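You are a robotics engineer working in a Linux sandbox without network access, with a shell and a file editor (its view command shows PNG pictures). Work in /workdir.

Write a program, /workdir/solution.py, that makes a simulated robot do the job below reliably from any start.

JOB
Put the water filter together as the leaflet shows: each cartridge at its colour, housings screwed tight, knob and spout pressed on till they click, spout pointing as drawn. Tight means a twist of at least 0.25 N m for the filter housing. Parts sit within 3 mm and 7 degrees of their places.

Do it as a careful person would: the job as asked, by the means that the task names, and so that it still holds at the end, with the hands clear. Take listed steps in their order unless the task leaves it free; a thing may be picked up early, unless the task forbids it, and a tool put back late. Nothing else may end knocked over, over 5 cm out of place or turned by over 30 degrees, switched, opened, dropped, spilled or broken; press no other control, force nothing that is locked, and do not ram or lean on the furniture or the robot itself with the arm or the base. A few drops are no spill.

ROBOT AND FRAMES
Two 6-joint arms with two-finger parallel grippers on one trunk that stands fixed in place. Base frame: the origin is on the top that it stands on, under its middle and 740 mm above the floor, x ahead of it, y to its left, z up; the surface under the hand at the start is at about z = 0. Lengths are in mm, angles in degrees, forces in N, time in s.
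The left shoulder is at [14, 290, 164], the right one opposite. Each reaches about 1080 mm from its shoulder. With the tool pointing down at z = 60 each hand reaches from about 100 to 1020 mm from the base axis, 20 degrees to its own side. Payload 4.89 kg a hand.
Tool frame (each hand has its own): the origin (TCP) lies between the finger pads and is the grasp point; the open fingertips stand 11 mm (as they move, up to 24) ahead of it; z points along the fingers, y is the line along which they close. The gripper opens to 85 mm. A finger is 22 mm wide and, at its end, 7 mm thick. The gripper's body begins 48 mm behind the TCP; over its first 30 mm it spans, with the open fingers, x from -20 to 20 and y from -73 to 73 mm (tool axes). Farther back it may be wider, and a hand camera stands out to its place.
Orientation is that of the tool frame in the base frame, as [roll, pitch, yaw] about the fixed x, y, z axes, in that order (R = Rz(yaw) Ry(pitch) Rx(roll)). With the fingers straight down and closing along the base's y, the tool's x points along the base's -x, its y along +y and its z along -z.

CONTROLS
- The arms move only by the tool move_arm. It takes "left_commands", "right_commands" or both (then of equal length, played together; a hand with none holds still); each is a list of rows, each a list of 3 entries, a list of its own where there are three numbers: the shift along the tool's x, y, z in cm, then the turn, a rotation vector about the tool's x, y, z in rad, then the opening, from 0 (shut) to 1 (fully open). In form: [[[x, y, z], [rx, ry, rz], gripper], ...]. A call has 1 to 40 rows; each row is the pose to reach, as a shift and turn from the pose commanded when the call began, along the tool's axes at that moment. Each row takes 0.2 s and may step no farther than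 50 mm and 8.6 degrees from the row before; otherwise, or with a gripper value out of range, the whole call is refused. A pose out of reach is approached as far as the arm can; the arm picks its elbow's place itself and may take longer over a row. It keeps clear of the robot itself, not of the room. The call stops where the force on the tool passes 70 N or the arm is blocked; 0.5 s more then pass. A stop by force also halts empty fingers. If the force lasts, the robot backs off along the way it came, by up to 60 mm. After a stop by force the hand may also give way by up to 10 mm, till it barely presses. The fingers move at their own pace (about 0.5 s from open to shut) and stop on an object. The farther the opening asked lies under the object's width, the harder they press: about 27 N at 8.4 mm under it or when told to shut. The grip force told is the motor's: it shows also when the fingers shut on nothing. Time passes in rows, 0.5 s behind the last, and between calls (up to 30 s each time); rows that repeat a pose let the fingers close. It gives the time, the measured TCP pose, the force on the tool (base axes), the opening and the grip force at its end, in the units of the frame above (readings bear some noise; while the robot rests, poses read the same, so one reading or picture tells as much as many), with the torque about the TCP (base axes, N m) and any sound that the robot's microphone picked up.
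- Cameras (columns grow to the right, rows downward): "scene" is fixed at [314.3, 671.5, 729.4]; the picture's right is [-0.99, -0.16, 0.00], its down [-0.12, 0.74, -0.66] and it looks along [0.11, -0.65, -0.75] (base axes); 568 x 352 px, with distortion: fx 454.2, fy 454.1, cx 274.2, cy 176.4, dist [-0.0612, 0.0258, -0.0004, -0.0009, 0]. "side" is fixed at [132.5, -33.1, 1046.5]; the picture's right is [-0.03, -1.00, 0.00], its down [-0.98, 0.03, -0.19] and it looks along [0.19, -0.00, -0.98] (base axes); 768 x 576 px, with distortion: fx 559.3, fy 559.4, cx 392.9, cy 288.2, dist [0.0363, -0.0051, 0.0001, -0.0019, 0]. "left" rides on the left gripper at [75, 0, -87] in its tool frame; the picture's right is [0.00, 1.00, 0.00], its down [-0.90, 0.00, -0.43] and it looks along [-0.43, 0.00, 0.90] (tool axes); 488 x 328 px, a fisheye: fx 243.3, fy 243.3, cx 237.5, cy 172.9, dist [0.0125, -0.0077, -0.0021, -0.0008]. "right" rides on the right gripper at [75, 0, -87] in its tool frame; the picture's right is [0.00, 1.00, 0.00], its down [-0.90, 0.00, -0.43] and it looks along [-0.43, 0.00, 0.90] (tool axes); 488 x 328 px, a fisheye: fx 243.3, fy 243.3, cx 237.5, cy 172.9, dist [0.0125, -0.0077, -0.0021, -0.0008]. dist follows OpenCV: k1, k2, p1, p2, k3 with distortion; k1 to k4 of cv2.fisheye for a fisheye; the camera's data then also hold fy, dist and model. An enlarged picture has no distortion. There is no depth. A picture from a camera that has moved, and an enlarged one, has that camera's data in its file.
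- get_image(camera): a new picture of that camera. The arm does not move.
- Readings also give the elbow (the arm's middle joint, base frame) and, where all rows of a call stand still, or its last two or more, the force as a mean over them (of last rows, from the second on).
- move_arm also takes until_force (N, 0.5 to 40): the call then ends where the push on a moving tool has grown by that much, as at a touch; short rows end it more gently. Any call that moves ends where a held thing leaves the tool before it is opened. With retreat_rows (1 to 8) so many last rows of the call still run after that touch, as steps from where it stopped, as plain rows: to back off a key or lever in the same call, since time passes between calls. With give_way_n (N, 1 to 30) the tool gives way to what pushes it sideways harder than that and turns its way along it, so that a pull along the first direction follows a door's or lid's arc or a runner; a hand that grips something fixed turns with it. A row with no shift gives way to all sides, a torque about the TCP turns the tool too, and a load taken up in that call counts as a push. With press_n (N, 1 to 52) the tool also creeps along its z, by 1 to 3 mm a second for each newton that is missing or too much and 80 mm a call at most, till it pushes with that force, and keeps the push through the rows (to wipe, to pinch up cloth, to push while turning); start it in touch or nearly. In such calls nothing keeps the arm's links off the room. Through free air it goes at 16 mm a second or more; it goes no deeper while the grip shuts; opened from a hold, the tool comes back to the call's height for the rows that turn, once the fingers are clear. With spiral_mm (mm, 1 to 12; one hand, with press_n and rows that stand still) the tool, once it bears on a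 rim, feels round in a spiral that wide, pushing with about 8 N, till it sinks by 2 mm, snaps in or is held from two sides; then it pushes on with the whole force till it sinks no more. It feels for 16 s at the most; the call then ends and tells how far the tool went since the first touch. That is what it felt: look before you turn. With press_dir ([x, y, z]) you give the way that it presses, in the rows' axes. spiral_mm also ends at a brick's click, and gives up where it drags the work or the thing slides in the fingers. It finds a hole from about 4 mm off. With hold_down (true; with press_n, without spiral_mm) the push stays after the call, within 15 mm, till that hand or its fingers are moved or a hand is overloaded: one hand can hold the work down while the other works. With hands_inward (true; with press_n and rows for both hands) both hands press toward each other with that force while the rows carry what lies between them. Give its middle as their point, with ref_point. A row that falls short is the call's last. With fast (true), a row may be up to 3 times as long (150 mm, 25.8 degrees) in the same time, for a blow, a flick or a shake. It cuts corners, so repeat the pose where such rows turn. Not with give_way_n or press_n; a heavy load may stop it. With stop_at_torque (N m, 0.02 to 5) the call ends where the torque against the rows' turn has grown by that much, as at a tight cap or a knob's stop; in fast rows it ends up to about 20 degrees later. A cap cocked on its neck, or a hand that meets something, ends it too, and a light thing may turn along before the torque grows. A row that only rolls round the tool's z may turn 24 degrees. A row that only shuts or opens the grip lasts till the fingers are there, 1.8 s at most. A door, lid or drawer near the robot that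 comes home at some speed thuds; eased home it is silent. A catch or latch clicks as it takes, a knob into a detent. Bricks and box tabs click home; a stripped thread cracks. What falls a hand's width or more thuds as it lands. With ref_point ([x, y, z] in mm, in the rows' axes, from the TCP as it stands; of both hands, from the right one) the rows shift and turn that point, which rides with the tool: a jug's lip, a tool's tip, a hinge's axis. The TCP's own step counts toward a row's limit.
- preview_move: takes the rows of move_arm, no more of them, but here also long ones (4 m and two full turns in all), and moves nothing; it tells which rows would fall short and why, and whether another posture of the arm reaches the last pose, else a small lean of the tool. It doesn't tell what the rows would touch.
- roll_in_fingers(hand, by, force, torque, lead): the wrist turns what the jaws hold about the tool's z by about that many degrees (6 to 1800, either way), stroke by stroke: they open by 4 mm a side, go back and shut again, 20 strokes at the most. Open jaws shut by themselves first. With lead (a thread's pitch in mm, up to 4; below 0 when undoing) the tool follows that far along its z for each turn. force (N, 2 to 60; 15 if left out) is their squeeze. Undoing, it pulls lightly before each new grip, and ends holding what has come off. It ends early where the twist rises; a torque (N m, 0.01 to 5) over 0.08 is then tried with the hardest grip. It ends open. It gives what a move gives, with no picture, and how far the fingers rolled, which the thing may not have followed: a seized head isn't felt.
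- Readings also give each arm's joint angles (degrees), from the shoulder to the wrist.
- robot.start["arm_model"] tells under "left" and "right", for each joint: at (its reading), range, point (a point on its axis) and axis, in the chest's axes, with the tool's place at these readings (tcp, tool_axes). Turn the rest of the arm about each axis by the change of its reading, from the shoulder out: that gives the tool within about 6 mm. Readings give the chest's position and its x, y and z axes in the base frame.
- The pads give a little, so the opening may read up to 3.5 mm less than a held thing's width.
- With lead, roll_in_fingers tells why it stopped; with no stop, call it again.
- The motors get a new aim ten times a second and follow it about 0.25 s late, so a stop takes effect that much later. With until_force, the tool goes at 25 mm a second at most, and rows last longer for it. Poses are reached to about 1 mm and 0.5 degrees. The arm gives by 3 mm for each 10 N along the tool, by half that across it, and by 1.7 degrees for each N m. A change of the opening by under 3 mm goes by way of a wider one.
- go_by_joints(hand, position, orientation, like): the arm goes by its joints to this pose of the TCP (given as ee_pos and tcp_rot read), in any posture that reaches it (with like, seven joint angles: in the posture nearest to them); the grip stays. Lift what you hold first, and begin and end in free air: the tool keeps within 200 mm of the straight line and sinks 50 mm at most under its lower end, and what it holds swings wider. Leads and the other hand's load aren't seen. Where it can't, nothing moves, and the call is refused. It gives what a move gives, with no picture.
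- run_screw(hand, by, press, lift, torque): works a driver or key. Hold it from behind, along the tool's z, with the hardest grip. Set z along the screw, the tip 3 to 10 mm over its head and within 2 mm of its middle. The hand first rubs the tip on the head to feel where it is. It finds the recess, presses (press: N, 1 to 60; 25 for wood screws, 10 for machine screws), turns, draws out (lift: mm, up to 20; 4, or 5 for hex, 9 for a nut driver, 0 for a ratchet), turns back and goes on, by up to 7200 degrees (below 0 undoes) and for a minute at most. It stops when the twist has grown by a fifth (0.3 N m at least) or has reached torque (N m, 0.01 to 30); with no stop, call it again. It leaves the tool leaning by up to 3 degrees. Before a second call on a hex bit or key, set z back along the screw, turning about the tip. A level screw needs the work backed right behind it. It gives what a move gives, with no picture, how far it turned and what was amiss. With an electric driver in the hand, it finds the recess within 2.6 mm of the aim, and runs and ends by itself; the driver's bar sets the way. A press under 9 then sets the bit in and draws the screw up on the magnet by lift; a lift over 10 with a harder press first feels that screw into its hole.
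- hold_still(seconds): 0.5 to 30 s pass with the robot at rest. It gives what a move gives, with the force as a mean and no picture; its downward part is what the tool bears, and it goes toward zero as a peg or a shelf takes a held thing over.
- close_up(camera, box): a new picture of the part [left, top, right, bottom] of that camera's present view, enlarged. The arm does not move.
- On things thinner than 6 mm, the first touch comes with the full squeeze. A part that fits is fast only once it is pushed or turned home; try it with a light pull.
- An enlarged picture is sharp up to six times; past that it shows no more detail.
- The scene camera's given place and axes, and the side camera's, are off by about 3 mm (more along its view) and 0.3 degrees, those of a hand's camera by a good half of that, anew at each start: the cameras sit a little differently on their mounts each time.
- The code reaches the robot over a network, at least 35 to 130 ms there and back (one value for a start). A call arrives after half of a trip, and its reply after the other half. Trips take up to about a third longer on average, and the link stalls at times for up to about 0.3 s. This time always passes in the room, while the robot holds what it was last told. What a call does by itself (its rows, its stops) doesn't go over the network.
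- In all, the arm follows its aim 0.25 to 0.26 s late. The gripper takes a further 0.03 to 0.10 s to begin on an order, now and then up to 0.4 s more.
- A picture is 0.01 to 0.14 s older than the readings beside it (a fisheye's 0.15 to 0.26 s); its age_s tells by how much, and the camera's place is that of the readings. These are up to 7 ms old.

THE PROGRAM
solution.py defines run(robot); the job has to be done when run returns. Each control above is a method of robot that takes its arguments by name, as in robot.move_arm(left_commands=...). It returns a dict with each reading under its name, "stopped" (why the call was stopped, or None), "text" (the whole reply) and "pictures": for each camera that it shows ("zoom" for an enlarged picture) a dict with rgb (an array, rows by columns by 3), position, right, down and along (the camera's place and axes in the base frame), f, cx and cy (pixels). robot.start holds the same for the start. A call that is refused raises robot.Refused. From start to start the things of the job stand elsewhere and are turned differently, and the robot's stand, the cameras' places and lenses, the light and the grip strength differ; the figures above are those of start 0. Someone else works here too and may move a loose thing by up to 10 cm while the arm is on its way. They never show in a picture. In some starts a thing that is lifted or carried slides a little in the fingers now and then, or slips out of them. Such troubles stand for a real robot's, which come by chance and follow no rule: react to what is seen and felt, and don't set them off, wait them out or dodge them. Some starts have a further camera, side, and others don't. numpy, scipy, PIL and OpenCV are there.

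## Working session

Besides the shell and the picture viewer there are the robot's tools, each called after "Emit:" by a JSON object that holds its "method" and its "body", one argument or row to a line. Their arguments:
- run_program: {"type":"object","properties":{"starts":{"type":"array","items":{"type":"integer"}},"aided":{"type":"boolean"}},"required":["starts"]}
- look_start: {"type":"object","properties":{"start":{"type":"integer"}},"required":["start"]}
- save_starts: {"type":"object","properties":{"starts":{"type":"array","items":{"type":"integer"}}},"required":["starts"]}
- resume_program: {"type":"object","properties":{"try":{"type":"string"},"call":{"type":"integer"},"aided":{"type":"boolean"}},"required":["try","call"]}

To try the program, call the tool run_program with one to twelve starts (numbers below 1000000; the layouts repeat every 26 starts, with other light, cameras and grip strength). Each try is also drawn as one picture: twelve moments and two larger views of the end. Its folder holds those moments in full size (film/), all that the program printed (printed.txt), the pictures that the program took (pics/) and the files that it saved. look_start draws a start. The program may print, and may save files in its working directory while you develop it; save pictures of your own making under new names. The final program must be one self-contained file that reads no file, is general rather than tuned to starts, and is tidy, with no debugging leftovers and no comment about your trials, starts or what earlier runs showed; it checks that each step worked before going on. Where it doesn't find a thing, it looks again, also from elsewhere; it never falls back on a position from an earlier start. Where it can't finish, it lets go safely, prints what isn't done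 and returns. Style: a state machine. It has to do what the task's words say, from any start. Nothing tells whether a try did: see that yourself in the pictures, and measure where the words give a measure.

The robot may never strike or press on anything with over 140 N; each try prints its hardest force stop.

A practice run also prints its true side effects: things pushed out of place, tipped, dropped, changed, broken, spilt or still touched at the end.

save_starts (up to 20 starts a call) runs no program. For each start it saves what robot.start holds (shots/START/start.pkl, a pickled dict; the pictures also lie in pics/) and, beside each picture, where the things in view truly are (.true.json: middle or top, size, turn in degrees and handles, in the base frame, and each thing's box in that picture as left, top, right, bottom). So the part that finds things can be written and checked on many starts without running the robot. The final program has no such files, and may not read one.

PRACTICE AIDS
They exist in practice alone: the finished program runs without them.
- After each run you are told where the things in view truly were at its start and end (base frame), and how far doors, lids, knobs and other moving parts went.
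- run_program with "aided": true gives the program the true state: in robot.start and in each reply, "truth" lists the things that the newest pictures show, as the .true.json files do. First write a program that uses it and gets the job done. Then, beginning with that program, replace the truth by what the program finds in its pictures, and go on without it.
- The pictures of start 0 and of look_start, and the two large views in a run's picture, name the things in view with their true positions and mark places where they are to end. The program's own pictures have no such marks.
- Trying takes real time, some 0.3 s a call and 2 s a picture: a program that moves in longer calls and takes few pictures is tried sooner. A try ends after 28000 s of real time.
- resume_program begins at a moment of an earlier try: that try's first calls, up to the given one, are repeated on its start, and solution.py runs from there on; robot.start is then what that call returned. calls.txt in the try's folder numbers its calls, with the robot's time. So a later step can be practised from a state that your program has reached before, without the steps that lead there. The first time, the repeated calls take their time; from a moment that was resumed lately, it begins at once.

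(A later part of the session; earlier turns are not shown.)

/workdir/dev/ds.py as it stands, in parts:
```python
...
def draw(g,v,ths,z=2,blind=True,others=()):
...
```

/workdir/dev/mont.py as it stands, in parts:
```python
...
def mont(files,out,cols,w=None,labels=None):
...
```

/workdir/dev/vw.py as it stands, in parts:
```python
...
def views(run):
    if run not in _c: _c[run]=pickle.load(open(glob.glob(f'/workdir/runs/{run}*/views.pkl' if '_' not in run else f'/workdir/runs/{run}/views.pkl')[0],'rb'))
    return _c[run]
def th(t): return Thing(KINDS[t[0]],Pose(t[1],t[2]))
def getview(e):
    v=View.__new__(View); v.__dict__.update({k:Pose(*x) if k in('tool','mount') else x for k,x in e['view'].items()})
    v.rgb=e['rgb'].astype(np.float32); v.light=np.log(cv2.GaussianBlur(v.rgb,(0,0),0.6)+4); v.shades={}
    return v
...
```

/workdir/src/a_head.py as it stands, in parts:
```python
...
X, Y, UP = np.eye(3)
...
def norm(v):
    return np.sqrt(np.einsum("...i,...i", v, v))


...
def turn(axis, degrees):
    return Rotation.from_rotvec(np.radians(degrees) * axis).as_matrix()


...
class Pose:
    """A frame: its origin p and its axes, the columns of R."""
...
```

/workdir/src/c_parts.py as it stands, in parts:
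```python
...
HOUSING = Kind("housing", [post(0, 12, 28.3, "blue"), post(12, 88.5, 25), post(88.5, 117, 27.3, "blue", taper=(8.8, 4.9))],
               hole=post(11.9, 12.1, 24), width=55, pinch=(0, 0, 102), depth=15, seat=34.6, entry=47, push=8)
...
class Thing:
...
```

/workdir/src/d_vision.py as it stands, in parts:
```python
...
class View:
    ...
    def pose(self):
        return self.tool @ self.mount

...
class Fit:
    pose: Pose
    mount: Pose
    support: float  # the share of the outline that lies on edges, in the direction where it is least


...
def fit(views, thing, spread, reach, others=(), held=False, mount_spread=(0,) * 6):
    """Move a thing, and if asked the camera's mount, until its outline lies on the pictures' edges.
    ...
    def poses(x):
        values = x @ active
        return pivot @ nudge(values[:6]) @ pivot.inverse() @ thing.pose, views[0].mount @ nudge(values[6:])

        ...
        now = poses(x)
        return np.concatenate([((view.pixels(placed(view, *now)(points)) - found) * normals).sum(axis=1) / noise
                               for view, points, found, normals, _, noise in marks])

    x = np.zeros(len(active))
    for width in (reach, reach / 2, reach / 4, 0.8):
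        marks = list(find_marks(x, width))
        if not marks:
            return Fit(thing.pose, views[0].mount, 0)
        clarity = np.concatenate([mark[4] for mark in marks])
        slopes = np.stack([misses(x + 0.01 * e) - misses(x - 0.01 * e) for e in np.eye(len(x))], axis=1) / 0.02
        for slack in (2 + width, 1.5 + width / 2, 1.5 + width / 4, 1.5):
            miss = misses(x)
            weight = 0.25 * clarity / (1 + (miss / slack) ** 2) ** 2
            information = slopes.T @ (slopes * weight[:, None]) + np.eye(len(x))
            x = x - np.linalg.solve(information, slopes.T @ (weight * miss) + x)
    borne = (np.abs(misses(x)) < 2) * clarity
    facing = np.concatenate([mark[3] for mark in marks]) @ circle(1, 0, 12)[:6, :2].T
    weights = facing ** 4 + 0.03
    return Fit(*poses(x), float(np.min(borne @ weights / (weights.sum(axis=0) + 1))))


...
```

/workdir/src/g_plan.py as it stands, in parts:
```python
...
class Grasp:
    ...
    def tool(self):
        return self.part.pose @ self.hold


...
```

Emit:
{"method": "run_program", "body": {
  "starts": [1,2,3,4],
  "aided": true
}}

```text
start 1: the program ran to its end; ended at 506 s after 320 calls; force stops 0; side effects: none; picture: runs/016_start1/film.png
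truly, at the start (base frame, mm): filter seal middle [276.0, 183.0, 20.0], turned 70.0 degrees; sediment cartridge middle [459.0, 297.0, 45.0], turned -116.0 degrees; filter seal middle [250.0, 113.0, 20.0], turned 70.0 degrees; carbon cartridge middle [364.0, 296.0, 45.0], turned -101.0 degrees; filter seal middle [225.0, 42.0, 20.0], turned 70.0 degrees; mineral cartridge middle [426.0, 365.0, 45.0], turned -71.0 degrees; filter housing middle [204.0, -219.0, 59.0], turned 5.0 degrees; filter housing middle [326.0, -338.0, 59.0], turned 22.0 degrees; filter housing middle [290.0, -166.0, 59.0], turned -64.0 degrees; filter spout middle [495.0, -338.0, 101.0], turned -71.0 degrees; filter tap knob middle [166.0, -60.0, 12.0], turned -107.0 degrees; spout holder middle [486.0, -310.0, 23.0], turned -96.0 degrees; water filter leaflet middle [631.0, 15.0, 133.0], turned -83.0 degrees; tall plate hoop middle [506.0, -580.0, 64.0], turned -90.0 degrees; tall plate hoop middle [464.0, -580.0, 64.0], turned -90.0 degrees; tall plate hoop middle [422.0, -580.0, 64.0], turned -90.0 degrees
truly, at the end (base frame, mm): filter seal middle [405.0, 150.0, 33.0], turned 11.0 degrees; sediment cartridge middle [502.0, 131.0, 45.0], turned -95.0 degrees; filter seal middle [405.0, 66.0, 33.0], turned 24.0 degrees; carbon cartridge middle [433.0, 12.0, 57.0], turned -175.0 degrees; filter seal middle [405.0, -21.0, 33.0], turned 12.0 degrees; mineral cartridge middle [396.0, -91.0, 50.0], turned 11.0 degrees; filter housing middle [405.0, 108.0, 63.0], turned 91.0 degrees; filter housing middle [319.0, -327.0, 27.0], turned -89.0 degrees; filter housing middle [290.0, -166.0, 59.0], turned -64.0 degrees; filter spout middle [495.0, -338.0, 101.0], turned -71.0 degrees; filter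 tap knob middle [166.0, -60.0, 12.0], turned -107.0 degrees
insert: the housing does not pass over the cartridge
insert: the housing does not pass over the cartridge
check: the housing is not to be seen on its seat
aim: the housing is not where it was seen
insert: the housing does not pass over the cartridge
insert: the housing does not pass over the cartridge
insert: the housing does not pass over the cartridge
insert: the housing does not pass over the cartridge
Not done: the housing at (-120, 0) on the base.
Not done: the housing at (-35, 0) on the base.
Not done: the housing at (50, 0) on the base.
Not done: the knob at (138, -28) on the base.
Not done: the spout at (138, 24) on the base.
t 506.4 real 644 calls 320

start 2: the program ran to its end; ended at 141 s after 84 calls; force stops 0; side effects: none; picture: runs/016_start2/film.png
truly, at the start (base frame, mm): filter seal middle [272.0, 210.0, 20.0], turned 61.0 degrees; sediment cartridge middle [435.0, 365.0, 45.0], turned -126.0 degrees; filter seal middle [235.0, 144.0, 20.0], turned 61.0 degrees; carbon cartridge middle [584.0, 423.0, 45.0], turned -154.0 degrees; filter seal middle [198.0, 79.0, 20.0], turned 61.0 degrees; mineral cartridge middle [293.0, 376.0, 45.0], turned 126.0 degrees; filter housing middle [247.0, -111.0, 59.0], turned 94.0 degrees; filter housing middle [367.0, -249.0, 59.0], turned 120.0 degrees; filter housing middle [375.0, -149.0, 59.0], turned 125.0 degrees; filter spout middle [549.0, -219.0, 101.0], turned -39.0 degrees; filter tap knob middle [306.0, -11.0, 12.0], turned 164.0 degrees; spout holder middle [526.0, -201.0, 23.0], turned -64.0 degrees; water filter leaflet middle [638.0, 146.0, 133.0], turned -90.0 degrees; tall plate hoop middle [506.0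, -480.0, 64.0], turned -90.0 degrees; tall plate hoop middle [464.0, -480.0, 64.0], turned -90.0 degrees; tall plate hoop middle [422.0, -480.0, 64.0], turned -90.0 degrees
truly, at the end (base frame, mm): filter seal middle [271.0, 210.0, 20.0], turned 60.0 degrees; sediment cartridge middle [435.0, 365.0, 45.0], turned -126.0 degrees; filter seal middle [405.0, 250.0, 33.0], turned 14.0 degrees; carbon cartridge middle [584.0, 423.0, 45.0], turned -154.0 degrees; filter seal middle [198.0, 79.0, 20.0], turned 61.0 degrees; mineral cartridge middle [293.0, 376.0, 45.0], turned 126.0 degrees; filter housing middle [247.0, -111.0, 59.0], turned 94.0 degrees; filter housing middle [367.0, -249.0, 59.0], turned 120.0 degrees; filter housing middle [375.0, -149.0, 59.0], turned 125.0 degrees; filter spout middle [549.0, -219.0, 101.0], turned -39.0 degrees; filter tap knob middle [306.0, -11.0, 12.0], turned 164.0 degrees
carry: there is no way to the seat of the seal
carry: there is no way to the seat of the seal
carry: there is no way to the seat of the seal
carry: there is no way to the seat of the seal
carry: there is no way to the seat of the seal
carry: there is no way to the seat of the seal
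carry: there is no way to the seat of the seal
carry: there is no way to the seat of the seal
carry: there is no way to the seat of the seal
Not done: the seal at (-35, 0) on the base.
Not done: the seal at (50, 0) on the base.
Not done: the yellow cartridge at (-120, 0) on the base.
Not done: the black cartridge at (-35, 0) on the base.
Not done: the green cartridge at (50, 0) on the base.
Not done: the housing at (-120, 0) on the base.
Not done: the housing at (-35, 0) on the base.
Not done: the housing at (50, 0) on the base.
Not done: the knob at (138, -28) on the base.
Not done: the spout at (138, 24) on the base.
t 140.6 real 181 calls 84

start 3: the program ran to its end; ended at 633 s after 362 calls; force stops 0; side effects: none; picture: runs/016_start3/film.png
truly, at the start (base frame, mm): filter seal middle [209.0, 189.0, 20.0], turned 81.0 degrees; sediment cartridge middle [476.0, 439.0, 45.0], turned 20.0 degrees; filter seal middle [196.0, 115.0, 20.0], turned 81.0 degrees; carbon cartridge middle [463.0, 318.0, 45.0], turned -68.0 degrees; filter seal middle [184.0, 41.0, 20.0], turned 81.0 degrees; mineral cartridge middle [344.0, 313.0, 45.0], turned -95.0 degrees; filter housing middle [217.0, -166.0, 59.0], turned 51.0 degrees; filter housing middle [271.0, -305.0, 59.0], turned 21.0 degrees; filter housing middle [323.0, -177.0, 59.0], turned 79.0 degrees; filter spout middle [475.0, -278.0, 101.0], turned -71.0 degrees; filter tap knob middle [116.0, -45.0, 12.0], turned 155.0 degrees; water filter leaflet middle [619.0, 100.0, 133.0], turned -90.0 degrees; spout holder middle [466.0, -251.0, 23.0], turned -96.0 degrees; water filter base middle [363.0, 80.0, 32.0], turned -90.0 degrees; tall plate hoop middle [456.0, -530.0, 64.0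], turned -90.0 degrees
truly, at the end (base frame, mm): filter seal middle [355.0, 200.0, 33.0], turned 21.0 degrees; sediment cartridge middle [456.0, 97.0, 18.0], turned 17.0 degrees; filter seal middle [356.0, 115.0, 33.0], turned 155.0 degrees; carbon cartridge middle [355.0, 115.0, 92.0], turned -67.0 degrees; filter seal middle [355.0, 30.0, 33.0], turned 155.0 degrees; mineral cartridge middle [356.0, 30.0, 92.0], turned -95.0 degrees; filter housing middle [253.0, -173.0, 27.0], turned 1.0 degrees; filter housing middle [515.0, 727.0, 27.0], turned -117.0 degrees; filter housing middle [470.0, 177.0, 40.0], turned 21.0 degrees; filter spout middle [475.0, -278.0, 101.0], turned -71.0 degrees; filter tap knob middle [116.0, -45.0, 12.0], turned 155.0 degrees
check: the housing is not to be seen on its seat
carry: the housing slipped out of the fingers
check: the housing is not to be seen on its seat
insert: the housing does not pass over the cartridge
insert: the housing does not pass over the cartridge
insert: the housing does not pass over the cartridge
insert: the housing does not pass over the cartridge
insert: the housing does not pass over the cartridge
Not done: the housing at (-120, 0) on the base.
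Not done: the housing at (-35, 0) on the base.
Not done: the housing at (50, 0) on the base.
Not done: the knob at (138, -28) on the base.
Not done: the spout at (138, 24) on the base.
t 633.3 real 799 calls 362

start 4: the program ran to its end; ended at 495 s after 330 calls; force stops 0; side effects: wf housing2 is still touched; picture: runs/016_start4/film.png
truly, at the start (base frame, mm): filter seal middle [275.0, 312.0, 20.0], turned 90.0 degrees; sediment cartridge middle [450.0, 488.0, 45.0], turned 30.0 degrees; filter seal middle [275.0, 237.0, 20.0], turned 90.0 degrees; carbon cartridge middle [506.0, 386.0, 45.0], turned 169.0 degrees; filter seal middle [275.0, 162.0, 20.0], turned 90.0 degrees; mineral cartridge middle [440.0, 398.0, 45.0], turned 166.0 degrees; filter housing middle [203.0, -86.0, 59.0], turned -62.0 degrees; filter housing middle [296.0, -131.0, 59.0], turned 110.0 degrees; filter housing middle [383.0, -73.0, 59.0], turned -173.0 degrees; filter spout middle [581.0, -111.0, 101.0], turned -87.0 degrees; filter tap knob middle [265.0, 10.0, 12.0], turned 170.0 degrees; spout holder middle [580.0, -82.0, 23.0], turned -112.0 degrees; water filter leaflet middle [663.0, 230.0, 133.0], turned -90.0 degrees; water filter base middle [413.0, 180.0, 32.0], turned -90.0 degrees; seal board middle [275.0, 237.0, 9.0], turned -90.0 degrees
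truly, at the end (base frame, mm): filter seal middle [404.0, 301.0, 33.0], turned 14.0 degrees; sediment cartridge middle [317.0, 449.0, 18.0], turned 163.0 degrees; filter seal middle [404.0, 215.0, 33.0], turned 166.0 degrees; carbon cartridge middle [405.0, 213.0, 93.0], turned 165.0 degrees; filter seal middle [405.0, 130.0, 33.0], turned 165.0 degrees; mineral cartridge middle [389.0, 79.0, 65.0], turned 163.0 degrees; filter housing middle [396.0, 258.0, 65.0], turned 102.0 degrees; filter housing middle [745.0, 869.0, 29.0], turned -132.0 degrees; filter housing middle [390.0, -91.0, 118.0], turned 176.0 degrees; filter spout middle [581.0, -111.0, 101.0], turned -87.0 degrees; filter tap knob middle [265.0, 10.0, 12.0], turned 170.0 degrees; spout holder middle [580.0, -82.0, 23.0], turned -112.0 degrees; water filter base middle [413.0, 181.0, 32.0], turned -90.0 degrees; tall plate hoop middle [422.0, -430.0, 64.0], turned -90.0 degrees; tall plate hoop middle [464.0, -430.0, 64.0], turned -90.0 degrees; seal board middle [275.0, 237.0, 9.0], turned -90.0 degrees
insert: the housing does not pass over the cartridge
check: the housing is not to be seen on its seat
aim: the housing is not where it was seen
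insert: the housing does not pass over the cartridge
insert: the housing does not pass over the cartridge
insert: the housing does not pass over the cartridge
check: the housing is not to be seen on its seat
carry: row 1 steps farther than a row can; nothing moved
finish: the right arm fell short of its path
Not done: the housing at (-120, 0) on the base.
Not done: the housing at (-35, 0) on the base.
Not done: the housing at (50, 0) on the base.
Not done: the knob at (138, -28) on the base.
Not done: the spout at (138, 24) on the base.
t 495.4 real 629 calls 330
```

```bash
cd /workdir; for s in 1 4; do echo == $s; awk '/^CHOOSE \[6/{f=1} f' runs/016_start$s/log.txt | cut -c1-200 | head -48; done
```

```text
== 1
CHOOSE [6 housing sb0] t=228 real=299 #149
   #151 l16  [111.4, 178.9, 621.2] [179.7, 0.0, 135.0] F [0.3, -0.4, 0.2] Mz 0.0 gap 54.5 
   #153 r13  [204.0, -226.2, 165.1] [-179.9, -0.3, 180.0] F [-0.5, 0.2, -0.8] Mz 0.01 gap 73.3 
     grasp right slant 0 cost 20 [ 204.7 -222.4  107. ]
AIM [6 housing sb0] t=237 real=307 #153
   #154 look 37
     fit v37 housing sup 0.70 at [ 204.5 -219.3    0. ] moved [-0.1  3.1  0. ] turned 0.0 err [ 0.5 -0.3 -0.5] tilt 0.0/0  (1)
GRASP [6 housing sb0] t=237 real=308 #154
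   #155 r1  [204.6, -222.1, 152.7] [-179.8, -0.3, 180.0] F [-0.6, 0.0, 0.4] Mz 0.03 gap 73.3 
   #156 r10 {'until_force': 4} [203.2, -218.8, 107.4] [-179.9, -0.2, 180.0] F [0.2, 0.0, 0.2] Mz 0.0 gap 73.3 
   #157 r1  [203.1, -219.1, 108.4] [179.6, -0.1, 180.0] F [-1.4, -1.5, 2.9] Mz -0.01 gap 54.0 
   #158 r4  [201.9, -220.3, 155.3] [-180.0, 0.0, -180.0] F [1.1, 0.4, -1.3] Mz -0.01 gap 54.0 
CARRY [6 housing sb0] t=244 real=315 #158
   #160 r15  [404.3, 150.8, 263.0] [179.5, 0.1, 180.0] F [0.0, -0.2, -1.9] Mz 0.01 gap 54.0 
ALIGN [6 housing sb0] t=248 real=321 #160
   #161 look 38
     fit v38 housing HELD sup 0.64 at [441.  149.8 163.3] moved [-5.6 -0.4 -3.9] turned 6.4 err [13.6 -1.2  4.3] tilt 22.6/0  (25)
     fit v38 base sup 0.86 at [405.4  29.1   0. ] moved [-0.2 -1.2  0. ] turned 0.1 err [ 0.9 -0.9  0. ] tilt 0.0/0  (1)
CARRY [6 housing sb0.25] t=248 real=323 #161
   #163 r7  [407.7, 149.1, 258.4] [179.6, -22.3, -179.9] F [0.0, 0.4, -0.7] Mz 0.0 gap 54.0 
ALIGN [6 housing sb0.25] t=251 real=326 #163
   #164 look 39
     fit v39 housing HELD sup 0.70 at [414.6 148.5 151.8] moved [1.5 0.2 1.6] turned 0.9 err [19.2 -0.4 -2. ] tilt 6.3/22  (25)
     fit v39 base sup 0.85 at [404.1  30.    0. ] moved [-1.2  0.9  0. ] turned 0.1 err [-0.4  0.   0. ] tilt 0.0/0  (1)
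   #165 r1  [407.7, 150.1, 260.4] [179.5, -28.4, -179.9] F [0.2, -0.4, -1.4] Mz -0.04 gap 54.0 
   #166 look 40
     fit v40 housing HELD sup 0.73 at [397.2 149.4 154.2] moved [-6.3 -0.2 -2.9] turned 3.7 err [15.4 -0.6 -3.4] tilt 3.2/28  (3)
     fit v40 base sup 0.76 at [403.7  30.    0. ] moved [-0.5  0.   0. ] turned 0.1 err [-0.8  0.   0. ] tilt 0.0/0  (1)
   #167 r1  [407.8, 149.9, 259.8] [179.4, -25.4, -179.9] F [-0.1, 0.1, -1.5] Mz -0.01 gap 54.0 
   #168 look 41
     fit v41 housing HELD sup 0.69 at [402.8 149.8 153.6] moved [ 2.8  0.1 -6.3] turned 0.1 err [15.8 -0.3 -1.9] tilt 0.1/25  (25)
     fit v41 base sup 0.72 at [404.9  30.4   0. ] moved [1.3 0.4 0. ] turned 0.1 err [0.4 0.4 0. ] tilt 0.0/0  (1)
INSERT [6 housing sb0.25] t=253 real=335 #168
   #169 r1  [410.3, 150.2, 253.7] [179.4, -25.4, -179.8] F [0.2, -0.5, -1.1] Mz -0.02 gap 54.0 
   #170 r19 {'until_force': 3} [409.3, 150.3, 246.3] [179.4, -25.4, -179.8] F [0.2, 0.3, -0.8] Mz 0.03 gap 54.0 stopped in row 3 (right hand): touch
!!! insert Setback the housing does not pass over the cartridge
RECOVER [6 housing sb1.25] t=256 real=338 #170
   #171 r5  [409.8, 149.3, 305.9] [179.4, -25.4, -179.8] F [0.2, -0.2, -0.2] Mz -0.01 gap 54.0 
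CARRY [6 housing sb1.25] t=258 real=340 #171
   #173 r4  [409.5, 151.5, 259.4] [179.4, -25.4, -179.8] F [-0.6, -0.3, -1.7] Mz 0.01 gap 54.0 
ALIGN [6 housing sb1.25] t=259 real=342 #173
   #174 look 42
     fit v42 housing HELD sup 0.66 at [402.8 151.  153.1] moved [1.8 0.  0.4] turned 1.0 err [15.9 -1.1 -2.4] tilt 1.0/26  (25)
     fit v42 base sup 0.67 at [404.2  30.4   0. ] moved [-0.7 -0.   0. ] turned 0.1 err [-0.3  0.4  0. ] tilt 0.0/0  (1)
INSERT [6 housing sb1.25] t=259 real=344 #174
   #175 r1  [408.7, 152.0, 252.2] [179.7, -24.6, 180.0] F [0.5, -0.2, -1.1] Mz -0.02 gap 54.0 
   #176 r18 {'until_force': 3} [409.1, 151.0, 246.4] [179.6, -24.6, 180.0] F [-0.9, -0.2, -0.8] Mz 0.03 gap 54.0 stopped in row 3 (right hand): touch
!!! insert Setback the housing does not pass over the cartridge
== 4
CHOOSE [6 housing sb0] t=198 real=255 #136
   #138 l9  [206.0, -87.2, 167.8] [-180.0, 0.2, 179.8] F [-0.1, 0.6, -0.1] Mz -0.03 gap 72.9 
     grasp left slant 0 cost 20 [205.6 -87.7 107. ]
AIM [6 housing sb0] t=202 real=259 #138
   #139 look 34
     fit v34 housing sup 0.68 at [204.6 -85.6  -0. ] moved [-1.   2.1  0. ] turned 0.0 err [ 1.6  0.4 -0.5] tilt 0.0/0  (1)
GRASP [6 housing sb0] t=202 real=260 #139
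   #140 l1  [204.7, -85.6, 155.4] [-180.0, 0.1, 179.8] F [0.6, -0.3, 1.0] Mz 0.01 gap 72.9 
   #141 l10 {'until_force': 4} [204.1, -85.5, 106.5] [-180.0, 0.1, 179.8] F [-0.3, -0.2, 0.2] Mz 0.0 gap 72.9 
   #142 l1  [204.1, -85.5, 106.8] [-179.9, 0.1, 179.8] F [-0.3, -0.3, 0.0] Mz 0.0 gap 53.9 
   #143 l4  [203.7, -85.2, 155.5] [-179.9, 0.1, 179.8] F [0.2, 1.1, -2.2] Mz 0.01 gap 53.9 
CARRY [6 housing sb0] t=209 real=267 #143
   #145 l16  [405.0, 300.9, 260.0] [-180.0, 0.1, 179.8] F [0.1, -0.9, -1.3] Mz 0.0 gap 53.9 
ALIGN [6 housing sb0] t=213 real=272 #145
   #146 look 35
     fit v35 housing HELD sup 0.59 at [439.2 300.7 161.8] moved [-4.2 -0.3 -4. ] turned 5.7 err [13.6 -0.1  4.1] tilt 21.6/0  (25)
     fit v35 base sup 0.85 at [405.6 180.3   0. ] moved [-0.1  0.1  0. ] turned 0.0 err [ 1.1 -0.7  0. ] tilt 0.0/0  (1)
CARRY [6 housing sb0.25] t=213 real=274 #146
   #148 l7  [409.7, 301.1, 256.3] [-179.9, -21.6, 179.8] F [-0.4, -0.6, -0.3] Mz -0.02 gap 53.9 
ALIGN [6 housing sb0.25] t=216 real=277 #148
   #149 look 36
     fit v36 housing HELD sup 0.59 at [405.9 300.6 152.2] moved [-13.   -0.1  -3.3] turned 7.5 err [14.5 -0.3 -1.4] tilt 0.4/22  (25)
     fit v36 base sup 0.80 at [404.4 180.2   0. ] moved [-1.3 -0.1  0. ] turned 0.1 err [-0.1 -0.8  0. ] tilt 0.0/0  (1)
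INSERT [6 housing sb0.25] t=216 real=279 #149
   #150 l1  [409.1, 300.6, 250.9] [179.8, -22.2, 179.9] F [0.2, 0.0, -1.0] Mz 0.01 gap 53.9 
   #151 l18 {'until_force': 3} [408.6, 300.5, 246.0] [179.9, -22.1, 179.9] F [0.0, -0.4, 1.4] Mz 0.01 gap 53.9 stopped in row 3 (left hand): touch
!!! insert Setback the housing does not pass over the cartridge
RECOVER [6 housing sb1.25] t=218 real=282 #151
   #152 l6  [409.0, 300.8, 305.8] [179.9, -22.1, 179.9] F [0.2, 0.5, -1.5] Mz 0.04 gap 53.9 
CARRY [6 housing sb1.25] t=220 real=285 #152
   #154 l4  [409.4, 300.7, 256.1] [179.9, -22.1, 179.9] F [0.0, 0.1, -1.1] Mz 0.03 gap 53.9 
ALIGN [6 housing sb1.25] t=222 real=287 #154
   #155 look 37
     fit v37 housing HELD sup 0.60 at [418.3 301.1 150.9] moved [ 1.6  0.2 -5.5] turned 0.4 err [20.9 -0.  -3. ] tilt 7.3/22  (25)
     fit v37 base sup 0.70 at [404.5 180.1   0. ] moved [ 0.1 -0.1  0. ] turned 0.0 err [-0.  -0.9  0. ] tilt 0.0/0  (1)
   #156 l1  [409.7, 300.6, 258.9] [-179.9, -29.5, 179.8] F [-0.1, 0.6, -0.9] Mz 0.04 gap 53.9 
   #157 look 38
     fit v38 housing HELD sup 0.64 at [403.4 300.4 154.2] moved [1.8 0.1 0.1] turned 0.9 err [19.4 -0.5 -4.3] tilt 1.0/30  (25)
     fit v38 base sup 0.76 at [404.  179.4   0. ] moved [-0.5 -0.8 -0. ] turned 0.1 err [-0.5 -1.6  0. ] tilt 0.0/0  (1)
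INSERT [6 housing sb1.25] t=223 real=293 #157
   #158 l1  [408.9, 299.6, 251.5] [-179.5, -28.5, 179.6] F [-0.8, -0.3, -0.5] Mz 0.01 gap 53.9 
   #159 l18 {'until_force': 3} [409.0, 299.4, 161.9] [-179.6, -28.5, 179.6] F [0.3, 1.3, -1.6] Mz -0.02 gap 53.9 
   #160 l14 {'until_force': 3} [408.3, 299.4, 144.1] [179.7, -28.9, 180.0] F [-1.2, -0.8, -1.8] Mz 0.01 gap 53.9 stopped in row 11 (left hand): touch
RELEASE [6 housing sb1.25] t=232 real=304 #160
   #161 l1  [408.5, 298.6, 144.3] [-179.7, -28.7, 179.7] F [-0.5, -0.5, 0.0] Mz 0.02 gap 73.2 
   #162 l5  [408.5, 299.3, 204.3] [-179.7, -28.7, 179.7] F [-0.1, -0.2, 1.0] Mz 0.04 gap 73.2 
CHECK [6 housing sb1.25] t=234 real=308 #162
   #163 look 39
```

```bash
cd /workdir && awk '/^CHOOSE \[1/{f=1} f' runs/016_start2/log.txt | cut -c1-260 | head -30
```

```text
CHOOSE [1 seal sb0] t=89 real=119 #55
   #57 l8  [270.4, 207.1, 93.7] [-180.0, -0.1, -135.0] F [0.2, 0.1, -1.5] Mz 0.01 gap 74.8 
     grasp left slant 0 cost 21 [270.  207.9  34.3]
AIM [1 seal sb0] t=94 real=126 #57
   #58 look 17
     fit v17 seal board sup 0.45 at [232.7 141.6  -0. ] moved [-3.5 -3.4 -0. ] turned 0.8 err [-2.3 -2.4  0. ] tilt 0.0/0  (3)
     fit v17 seal sup 0.97 at [272.2 209.8  18. ] moved [2.2 1.9 0. ] turned 0.0 err [ 0.2 -0.2  0.4] tilt 0.0/0  (1)
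GRASP [1 seal sb0] t=94 real=129 #58
   #59 l1  [273.0, 209.7, 82.6] [179.9, -0.2, -135.1] F [-0.5, -0.1, -0.2] Mz -0.01 gap 74.8 
   #60 l10 {'until_force': 4} [273.1, 209.9, 32.7] [-180.0, -0.1, -135.1] F [0.7, -0.7, -0.5] Mz -0.03 gap 74.8 
   #61 l1  [273.1, 209.8, 33.1] [179.8, 0.3, -135.1] F [-0.5, 0.1, 0.2] Mz -0.01 gap 55.1 
   #62 l5  [271.3, 209.8, 82.1] [179.8, 0.3, -135.1] F [-0.2, -0.1, 0.6] Mz 0.0 gap 55.1 
CARRY [1 seal sb0] t=102 real=136 #62
!!! carry Setback there is no way to the seat of the seal
RECOVER [1 seal sb1] t=102 real=136 #62
   #63 l5  [271.9, 209.4, 141.4] [179.8, 0.3, -135.1] F [-0.7, 0.1, -0.7] Mz 0.0 gap 55.1 
CARRY [1 seal sb1] t=104 real=138 #63
!!! carry Setback there is no way to the seat of the seal
RECOVER [1 seal sb2] t=104 real=138 #63
   #64 l5  [270.9, 210.1, 202.3] [179.8, 0.3, -135.1] F [0.0, 0.1, 0.7] Mz 0.0 gap 55.1 
CARRY [1 seal sb2] t=105 real=140 #64
!!! carry Setback there is no way to the seat of the seal
RECOVER [1 seal sb3] t=105 real=140 #64
   #65 l5  [271.9, 209.4, 261.7] [179.8, 0.3, -135.1] F [-0.6, 0.3, 0.2] Mz 0.0 gap 55.1 
SURVEY [1 seal sb3] t=107 real=142 #65
   #67 l14  [110.3, 180.9, 620.3] [-179.9, 0.2, 135.2] F [0.0, -0.5, 0.0] Mz 0.03 gap 55.1 
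   #69 r10  [383.0, -136.4, 427.6] [180.0, -15.0, 179.9] F [0.1, -0.1, -1.1] Mz 0.03 gap 85.2 
   #70 look 18
     fit v18 base sup 0.64 at [404.6 129.4   0. ] moved [-1.  -0.8  0. ] turned 0.1   (1)
     fit v18 seal board sup 0.89 at [235.4 142.   -0. ] moved [ 2.7  0.4 -0. ] turned 0.7   (1)
```

```bash
cd /workdir && cat > dev/h1.py <<'EOF'
from vw import *
ims=[];lab=[]
for run,i in (('016_start1',38),('016_start4',35),('014_start3',32)):
    e=views(run)[i]; v=getview(e)
    L=th(e['load']); ims.append(v.rgb.astype(np.uint8)); lab.append(run)
    ims.append(draw(G,v,[Thing(HOUSING,v.tool@L.pose)])); lab.append('expected')
    f=max([f for f in e['fits'] if f[4]],key=lambda f:f[3]); ims.append(draw(G,v,[th(f)])); lab.append('best')
    print([round(f[3],2) for f in e['fits'] if f[4]])
mont(ims,'/tmp/m.png',3,600,lab)
EOF
export OMP_NUM_THREADS=1; python3 dev/h1.py
```

```text
[0.49, 0.49, 0.42, 0.64, 0.39, 0.49, 0.49, 0.49, 0.41, 0.36, 0.49, 0.49, 0.22, 0.41, 0.19, 0.24, 0.23, 0.0, 0.4, 0.0, 0.2, 0.19, 0.0, 0.06, 0.0]
[0.47, 0.46, 0.36, 0.59, 0.32, 0.46, 0.48, 0.37, 0.44, 0.2, 0.44, 0.44, 0.16, 0.46, 0.21, 0.23, 0.21, 0.0, 0.38, 0.0, 0.21, 0.17, 0.0, 0.04, 0.0]
[0.16]
```

View /tmp/m.png

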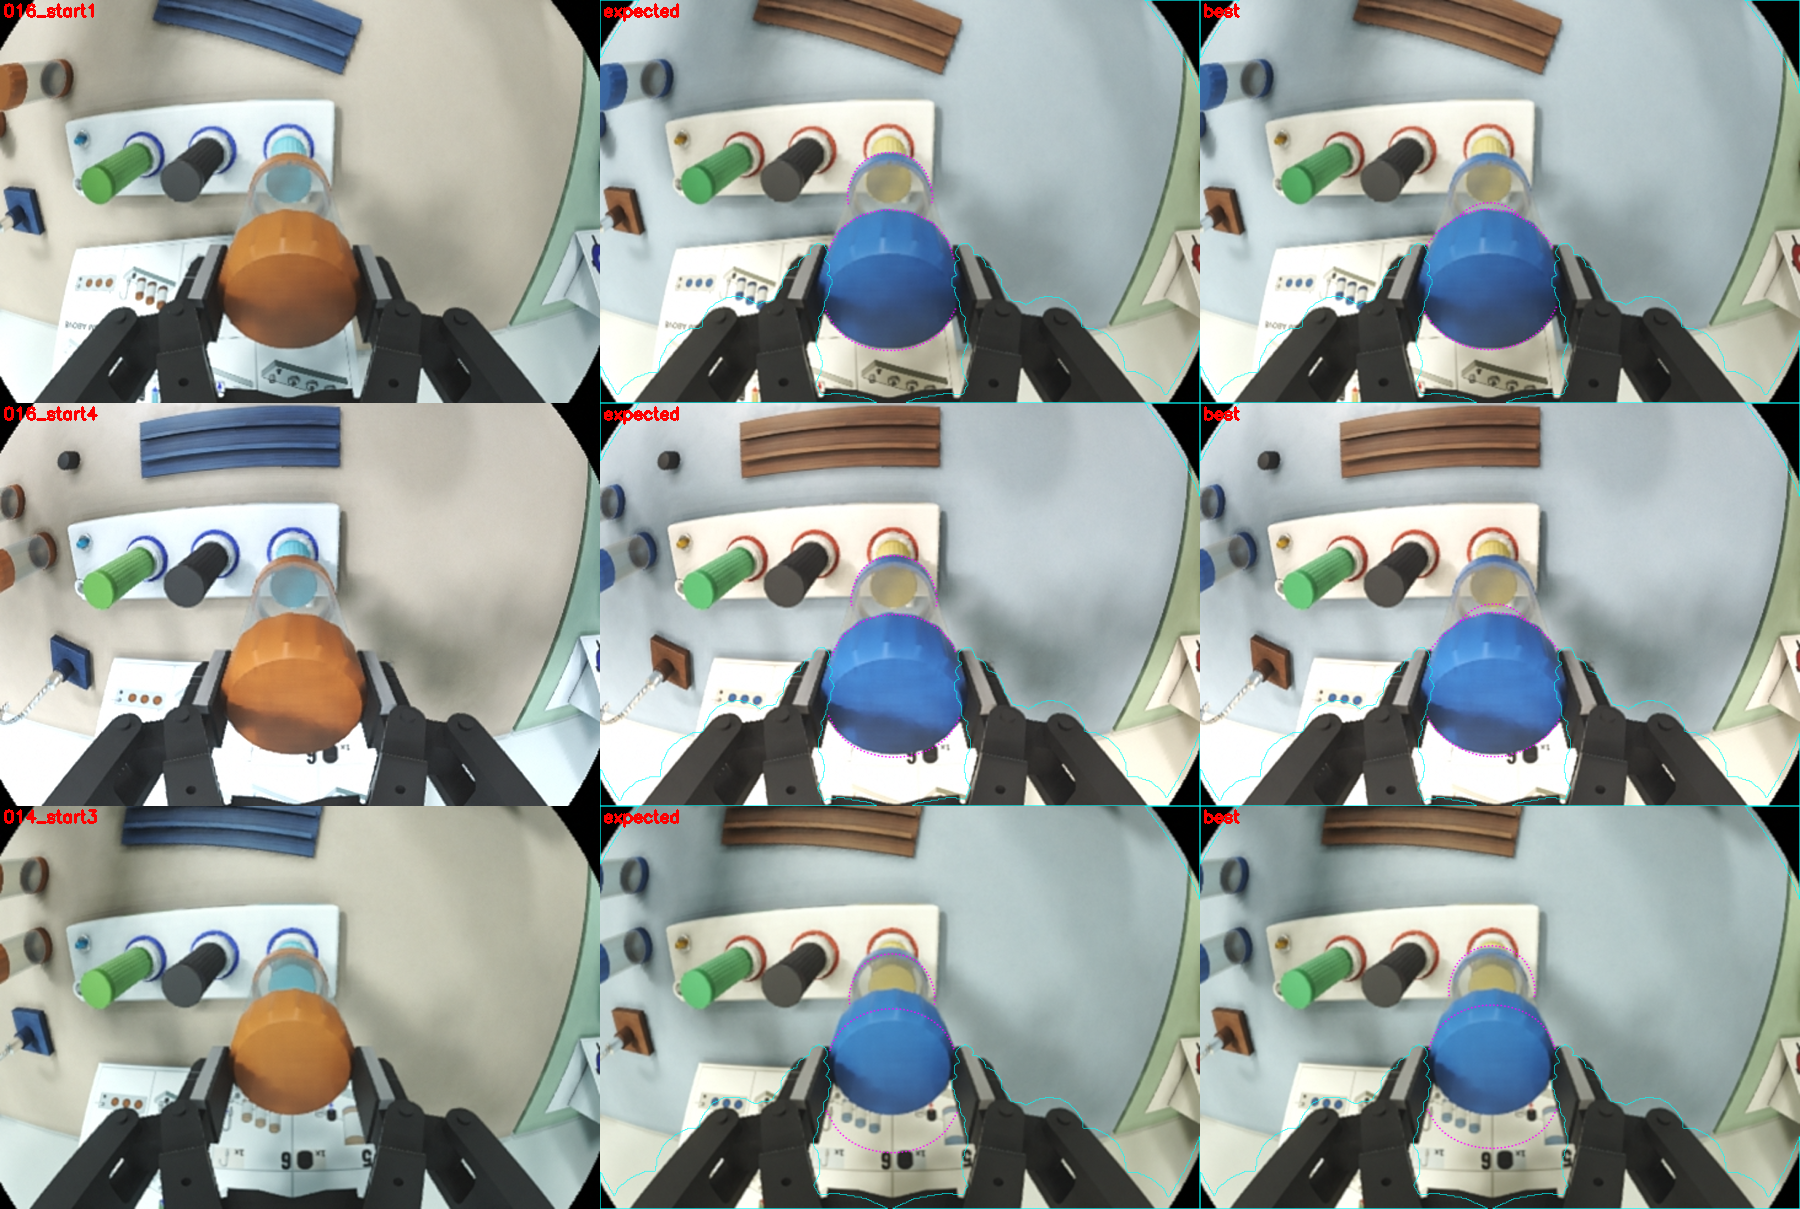

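```bash
cd /workdir && python3 - <<'EOF'
def sub(f,a,b):
    s=open(f).read(); assert s.count(a)==1,(f,a,s.count(a)); open(f,'w').write(s.replace(a,b))
d='src/d_vision.py'
sub(d,'''    support: float  # the share of the outline that lies on edges, in the direction where it is least
''','''    support: float = 0      # the share of the outline that lies on edges, in the direction where it is least
    evidence: float = 0     # how many points of the outline lie on edges, less a part of those that don't
''')
sub(d,'return Fit(thing.pose, views[0].mount, 0)','return Fit(thing.pose, views[0].mount)')
sub(d,'''    return Fit(*poses(x), float(np.min(borne @ weights / (weights.sum(axis=0) + 1))))''','''    return Fit(*poses(x), np.min(borne @ weights / (weights.sum(axis=0) + 1)), np.sum(borne - 0.25))''')
EOF
cat > dev/h2.py <<'EOF'
from vw import *
np.set_printoptions(precision=1,suppress=True,linewidth=200)
ims=[];lab=[]
for run in sys.argv[2:]:
  for i,e in enumerate(views(run)):
    if e['state']!='align' or sys.argv[1] not in e['load'][0]: continue
    v=getview(e); L=th(e['load'])
    if L.pose.tilt<177: continue
    key={'yellow':'sediment','black':'carbon','green':'mineral'}.get(L.kind.name.split()[0],L.kind.name)
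    t=min([t for t in e['truth'] if key in t['name']],key=lambda t:norm(v.tool.p-t['centre']))
    out=[]
    for slide, swing in product((0, 7, 14, 21, 28), (0, -7, 7, -16, 16)):
        guess = Pose(-slide * v.tool.R[2], turn(Y, swing)) @ L.pose
        f=fit([v], Thing(L.kind, guess), (2, 0.5, 3, 0.5, 3, 0), 6, held=True); out.append((f.evidence,slide,swing,f))
    out.sort(key=lambda o:-o[0]); f=out[0][3]; P=v.tool@f.pose
    alt=next((o for o in out if norm(o[3].pose.p-f.pose.p)>3),out[0])
    print(run,i,'ev %.0f sup %.2f'%(f.evidence,f.support),out[0][1:3],'err',(P(L.kind.height/2*UP)-t['centre'])@v.tool.R,'tilt %.1f/%d'%(P.tilt,t['tilt']),'moved',f.pose.p-L.pose.p,'| alt %.0f'%alt[0],alt[3].pose.p-f.pose.p)
EOF
export OMP_NUM_THREADS=1; python3 dev/h2.py housing 014_start1 014_start2 016_start1 016_start3 016_start4 | cut -c1-170;  python3 dev/h2.py cartridge 016_start1 016_start3 | cut -c1-170; python3 dev/h2.py seal 016_start1 016_start3 | cut -c1-170
```

```text
014_start1 48 ev 71 sup 0.50 (0, -7) err [-0.7 -0.5  0.5] tilt 0.1/0 moved [-0.  -0.2  0.6] | alt 56 [-34.7  -0.1  -9.4]
014_start1 49 ev 71 sup 0.49 (0, -7) err [-1.  -0.3  0.8] tilt 1.9/2 moved [-0.4 -0.1 -6. ] | alt 48 [ 9.7  0.  -1.3]
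014_start2 36 ev 72 sup 0.50 (0, -7) err [-1.4  0.   0.3] tilt 0.3/0 moved [-0.  -0.3 -0.1] | alt 52 [-32.8  -0.2  -8.8]
014_start2 37 ev 67 sup 0.42 (0, -7) err [-1.3 -0.2  0.4] tilt 1.7/2 moved [-0.3 -0.1 -5.9] | alt 50 [ 8.8 -0.2 -1.2]
016_start1 38 ev 71 sup 0.49 (14, 0) err [-0.9 -0.7  0.8] tilt 0.2/0 moved [-0.5  0.   1. ] | alt 53 [-34.9  -0.5  -9.6]
016_start1 65 ev 68 sup 0.43 (14, 0) err [-0.5 -0.2  1.5] tilt 0.2/0 moved [-0.7 -0.4  1.3] | alt 51 [-33.8   0.2  -9.1]
016_start3 33 ev 71 sup 0.50 (0, -7) err [-1.4 -0.6 -0.2] tilt 0.2/0 moved [-0.  -0.1  0.2] | alt 56 [-35.1  -0.4  -9.5]
016_start3 57 ev 67 sup 0.43 (0, -7) err [-1.5 -0.6  0.2] tilt 0.1/0 moved [-0.2 -0.4  0.2] | alt 58 [-34.6   0.   -9. ]
016_start4 35 ev 71 sup 0.48 (7, -7) err [-1.3  0.   0.8] tilt 0.1/0 moved [ 0.2 -0.1  0.8] | alt 48 [ 7.4 -0.  -0.8]
016_start4 52 ev 69 sup 0.47 (0, -7) err [-1.4 -1.   0.9] tilt 0.4/0 moved [-0.8 -0.7  0.8] | alt 51 [ 8.4  0.2 -1. ]
016_start4 75 ev 70 sup 0.48 (0, -7) err [-0.9 -0.6  0.4] tilt 0.2/0 moved [-0.1 -0.8  0.5] | alt 52 [-34.6   0.4  -9.1]
016_start1 28 ev 62 sup 0.89 (7, 16) err [-0.7  0.9  2.1] tilt 1.5/0 moved [-0.3  0.2  2.3] | alt 30 [-1.9  0.1  6. ]
016_start1 31 ev 58 sup 0.87 (0, -7) err [ 0.3 -0.1  0.2] tilt 0.3/0 moved [-0.7  0.   0.5] | alt 33 [-1.  -0.   3.7]
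016_start1 32 ev 56 sup 0.84 (0, -16) err [-0.1  0.9 -0.1] tilt 0.7/0 moved [-0.  -0.  -0.6] | alt 27 [-2.9  0.  10.3]
016_start1 35 ev 67 sup 0.92 (7, 16) err [-1.2  0.3  1.7] tilt 1.7/0 moved [-0.1  0.3  2.3] | alt 33 [-2.4  0.   6.6]
016_start3 24 ev 64 sup 0.93 (7, 7) err [-1.2 -0.   1.5] tilt 1.0/0 moved [ 0.5 -0.1  1.3] | alt 32 [-2.9  0.   8.8]
016_start3 27 ev 53 sup 0.72 (0, 16) err [-2.2 -0.3  1.7] tilt 1.4/0 moved [-0.5 -0.1  2.2] | alt 30 [-2.9 -0.  -3.5]
016_start3 30 ev 64 sup 0.94 (0, 16) err [-1.4  0.4  1.5] tilt 1.2/0 moved [ 0.2 -0.2  1.6] | alt 32 [-2.2  0.   6.9]
016_start1 17 ev 63 sup 0.91 (0, 0) err [-0.2  0.4 -1. ] tilt 0.8/1 moved [-0.2  0.3 -0. ] | alt 62 [-1.6 -0.   2.6]
016_start1 20 ev 68 sup 0.96 (14, 7) err [-0.2  0.5 -0.3] tilt 1.6/1 moved [-0.1  0.3  0.5] | alt 25 [ 0.3 -0.   6. ]
016_start1 21 ev 68 sup 0.94 (21, 0) err [-0.9  0.3  1.5] tilt 1.6/1 moved [-0.8  0.1  1.4] | alt 27 [0.9 0.  4.1]
016_start1 24 ev 66 sup 0.93 (7, -16) err [-1.3  0.   1.4] tilt 3.5/1 moved [-0.7  0.3  1.8] | alt 64 [ 2.   0.1 -3.2]
016_start1 25 ev 65 sup 0.93 (7, -16) err [-0.9  0.9  1.6] tilt 2.1/2 moved [-1.  -0.   1.6] | alt 63 [ 1.8  0.1 -3. ]
016_start3 15 ev 62 sup 0.91 (0, 0) err [-0.2 -0.5 -0.6] tilt 2.1/3 moved [ 0.  -0.2 -0.7] | alt 55 [-1.7  0.   2.8]
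016_start3 18 ev 66 sup 0.93 (14, 7) err [-1.3 -0.1  0.4] tilt 1.6/1 moved [-0.3 -0.1  0.5] | alt 27 [ 0.6 -0.   5.2]
016_start3 21 ev 63 sup 0.91 (7, -16) err [-1.8  0.2  1.9] tilt 2.7/2 moved [-1.  -0.2  1.4] | alt 62 [ 1.9 -0.  -3.1]
```

```bash
cd /workdir && grep -n -B14 -A14 "REFUSED" runs/016_start4/log.txt | cut -c1-250 | tail -40; grep -n -B8 -A3 "slipped" runs/016_start3/log.txt | cut -c1-250
```

```text
508-   #321 r7  [409.5, 299.6, 257.4] [179.8, -21.9, -179.6] F [-0.4, -0.1, -1.1] Mz 0.0 gap 53.9 
509-ALIGN [6 housing sb7.5] t=488 real=615 #321
510-   #322 look 76
511-     fit v76 housing HELD sup 0.67 at [434.  299.6 155.3] moved [-0.1 -0.   0.8] turned 0.1 err [26.7 -0.5 -1.5] tilt 16.2/22  (25)
512-     fit v76 base sup 0.85 at [404.2 179.7   0. ] moved [-0.9  0.1  0. ] turned 0.0 err [-0.3 -1.3  0. ] tilt 0.0/0  (1)
513-   #323 r3  [408.3, 298.6, 256.0] [179.8, -25.3, -179.6] F [0.1, 0.2, -1.1] Mz 0.02 gap 53.9 right hand out of reach, approached as far as the arm can: row 2 (row 2: joint 3 at its end (1 is at the shoulder); short by 3.0 mm and 7.0 degrees)
514-   #324 look 77
515-     fit v77 housing HELD sup 0.63 at [438.8 298.3 156.3] moved [ 0.6 -0.  -0.9] turned 0.4 err [31.6  0.1 -0.8] tilt 20.2/25  (25)
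516-     fit v77 base sup 0.81 at [403.9 179.3   0. ] moved [-0.3 -0.4  0. ] turned 0.1 err [-0.6 -1.7  0. ] tilt 0.0/0  (1)
517-   #325 r2  [408.0, 297.5, 255.5] [179.5, -26.4, -179.5] F [0.6, 0.5, -0.4] Mz 0.02 gap 53.9 right hand out of reach, approached as far as the arm can: row 1 (row 1: joint 3 at its end (1 is at the shoulder); short by 1.0 mm and 4.0 degrees)
518-   #326 look 78
519-     fit v78 housing HELD sup 0.65 at [447.  297.5 161.7] moved [ 2.7 -0.2 -1. ] turned 0.6 err [35.7  0.1  1.5] tilt 25.5/27  (25)
520-     fit v78 base sup 0.83 at [404.  179.4   0. ] moved [0.  0.1 0. ] turned 0.0 err [-0.5 -1.6  0. ] tilt 0.0/0  (1)
521-CARRY [6 housing sb7.75] t=491 real=623 #326
522:   #328 REFUSED move_arm row 1 steps farther than a row can; nothing moved
523-!!! carry Refused row 1 steps farther than a row can; nothing moved
524-FINISH [6 housing sb8.75] t=491 real=625 #328
525-   #330 r13  [413.6, -71.5, 155.0] [-170.3, -37.2, -156.8] F [-0.1, 0.3, -0.9] Mz 0.0 gap 53.9 
526-!!! finish Setback the right arm fell short of its path
315-     fit v47 housing sup 0.71 at [ 218.3 -166.4    0. ] moved [2.4 0.2 0. ] turned 0.0 err [ 1.3 -0.4 -0.5] tilt 0.0/0  (1)
316-GRASP [6 housing sb1.25] t=330 real=419 #203
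317-   #204 r1  [216.8, -166.6, 155.6] [-180.0, 0.0, -164.8] F [0.1, 0.3, 0.2] Mz 0.0 gap 73.3 
318-   #205 r10 {'until_force': 4} [218.5, -166.4, 106.6] [-180.0, 0.0, -164.8] F [0.9, -0.1, -0.2] Mz -0.02 gap 73.3 
319-   #206 r1  [218.4, -166.4, 107.1] [-180.0, 0.0, -164.8] F [-0.7, -0.3, 0.5] Mz 0.0 gap 53.7 
320-   #207 r4  [218.5, -167.0, 155.8] [-180.0, 0.0, -164.8] F [-0.6, 0.6, -0.3] Mz 0.0 gap 53.7 
321-CARRY [6 housing sb1.25] t=336 real=424 #207
322-   #209 r14  [318.0, -1.7, 283.0] [-179.5, -0.4, -172.6] F [-1.4, -0.6, -0.7] Mz 0.04 gap 46.3 stopped in row 10 (right hand): the held thing left the tool; the commanded pose is now the measured one
323:!!! carry Setback the housing slipped out of the fingers
324-RECOVER [6 housing sb2.25] t=339 real=426 #209
325-   #210 r1  [317.2, -2.4, 284.1] [-179.5, -0.3, -172.6] F [-0.8, 0.5, 0.0] Mz -0.02 gap 73.8 
326-SURVEY [6 housing sb2.25] t=340 real=427 #210
```

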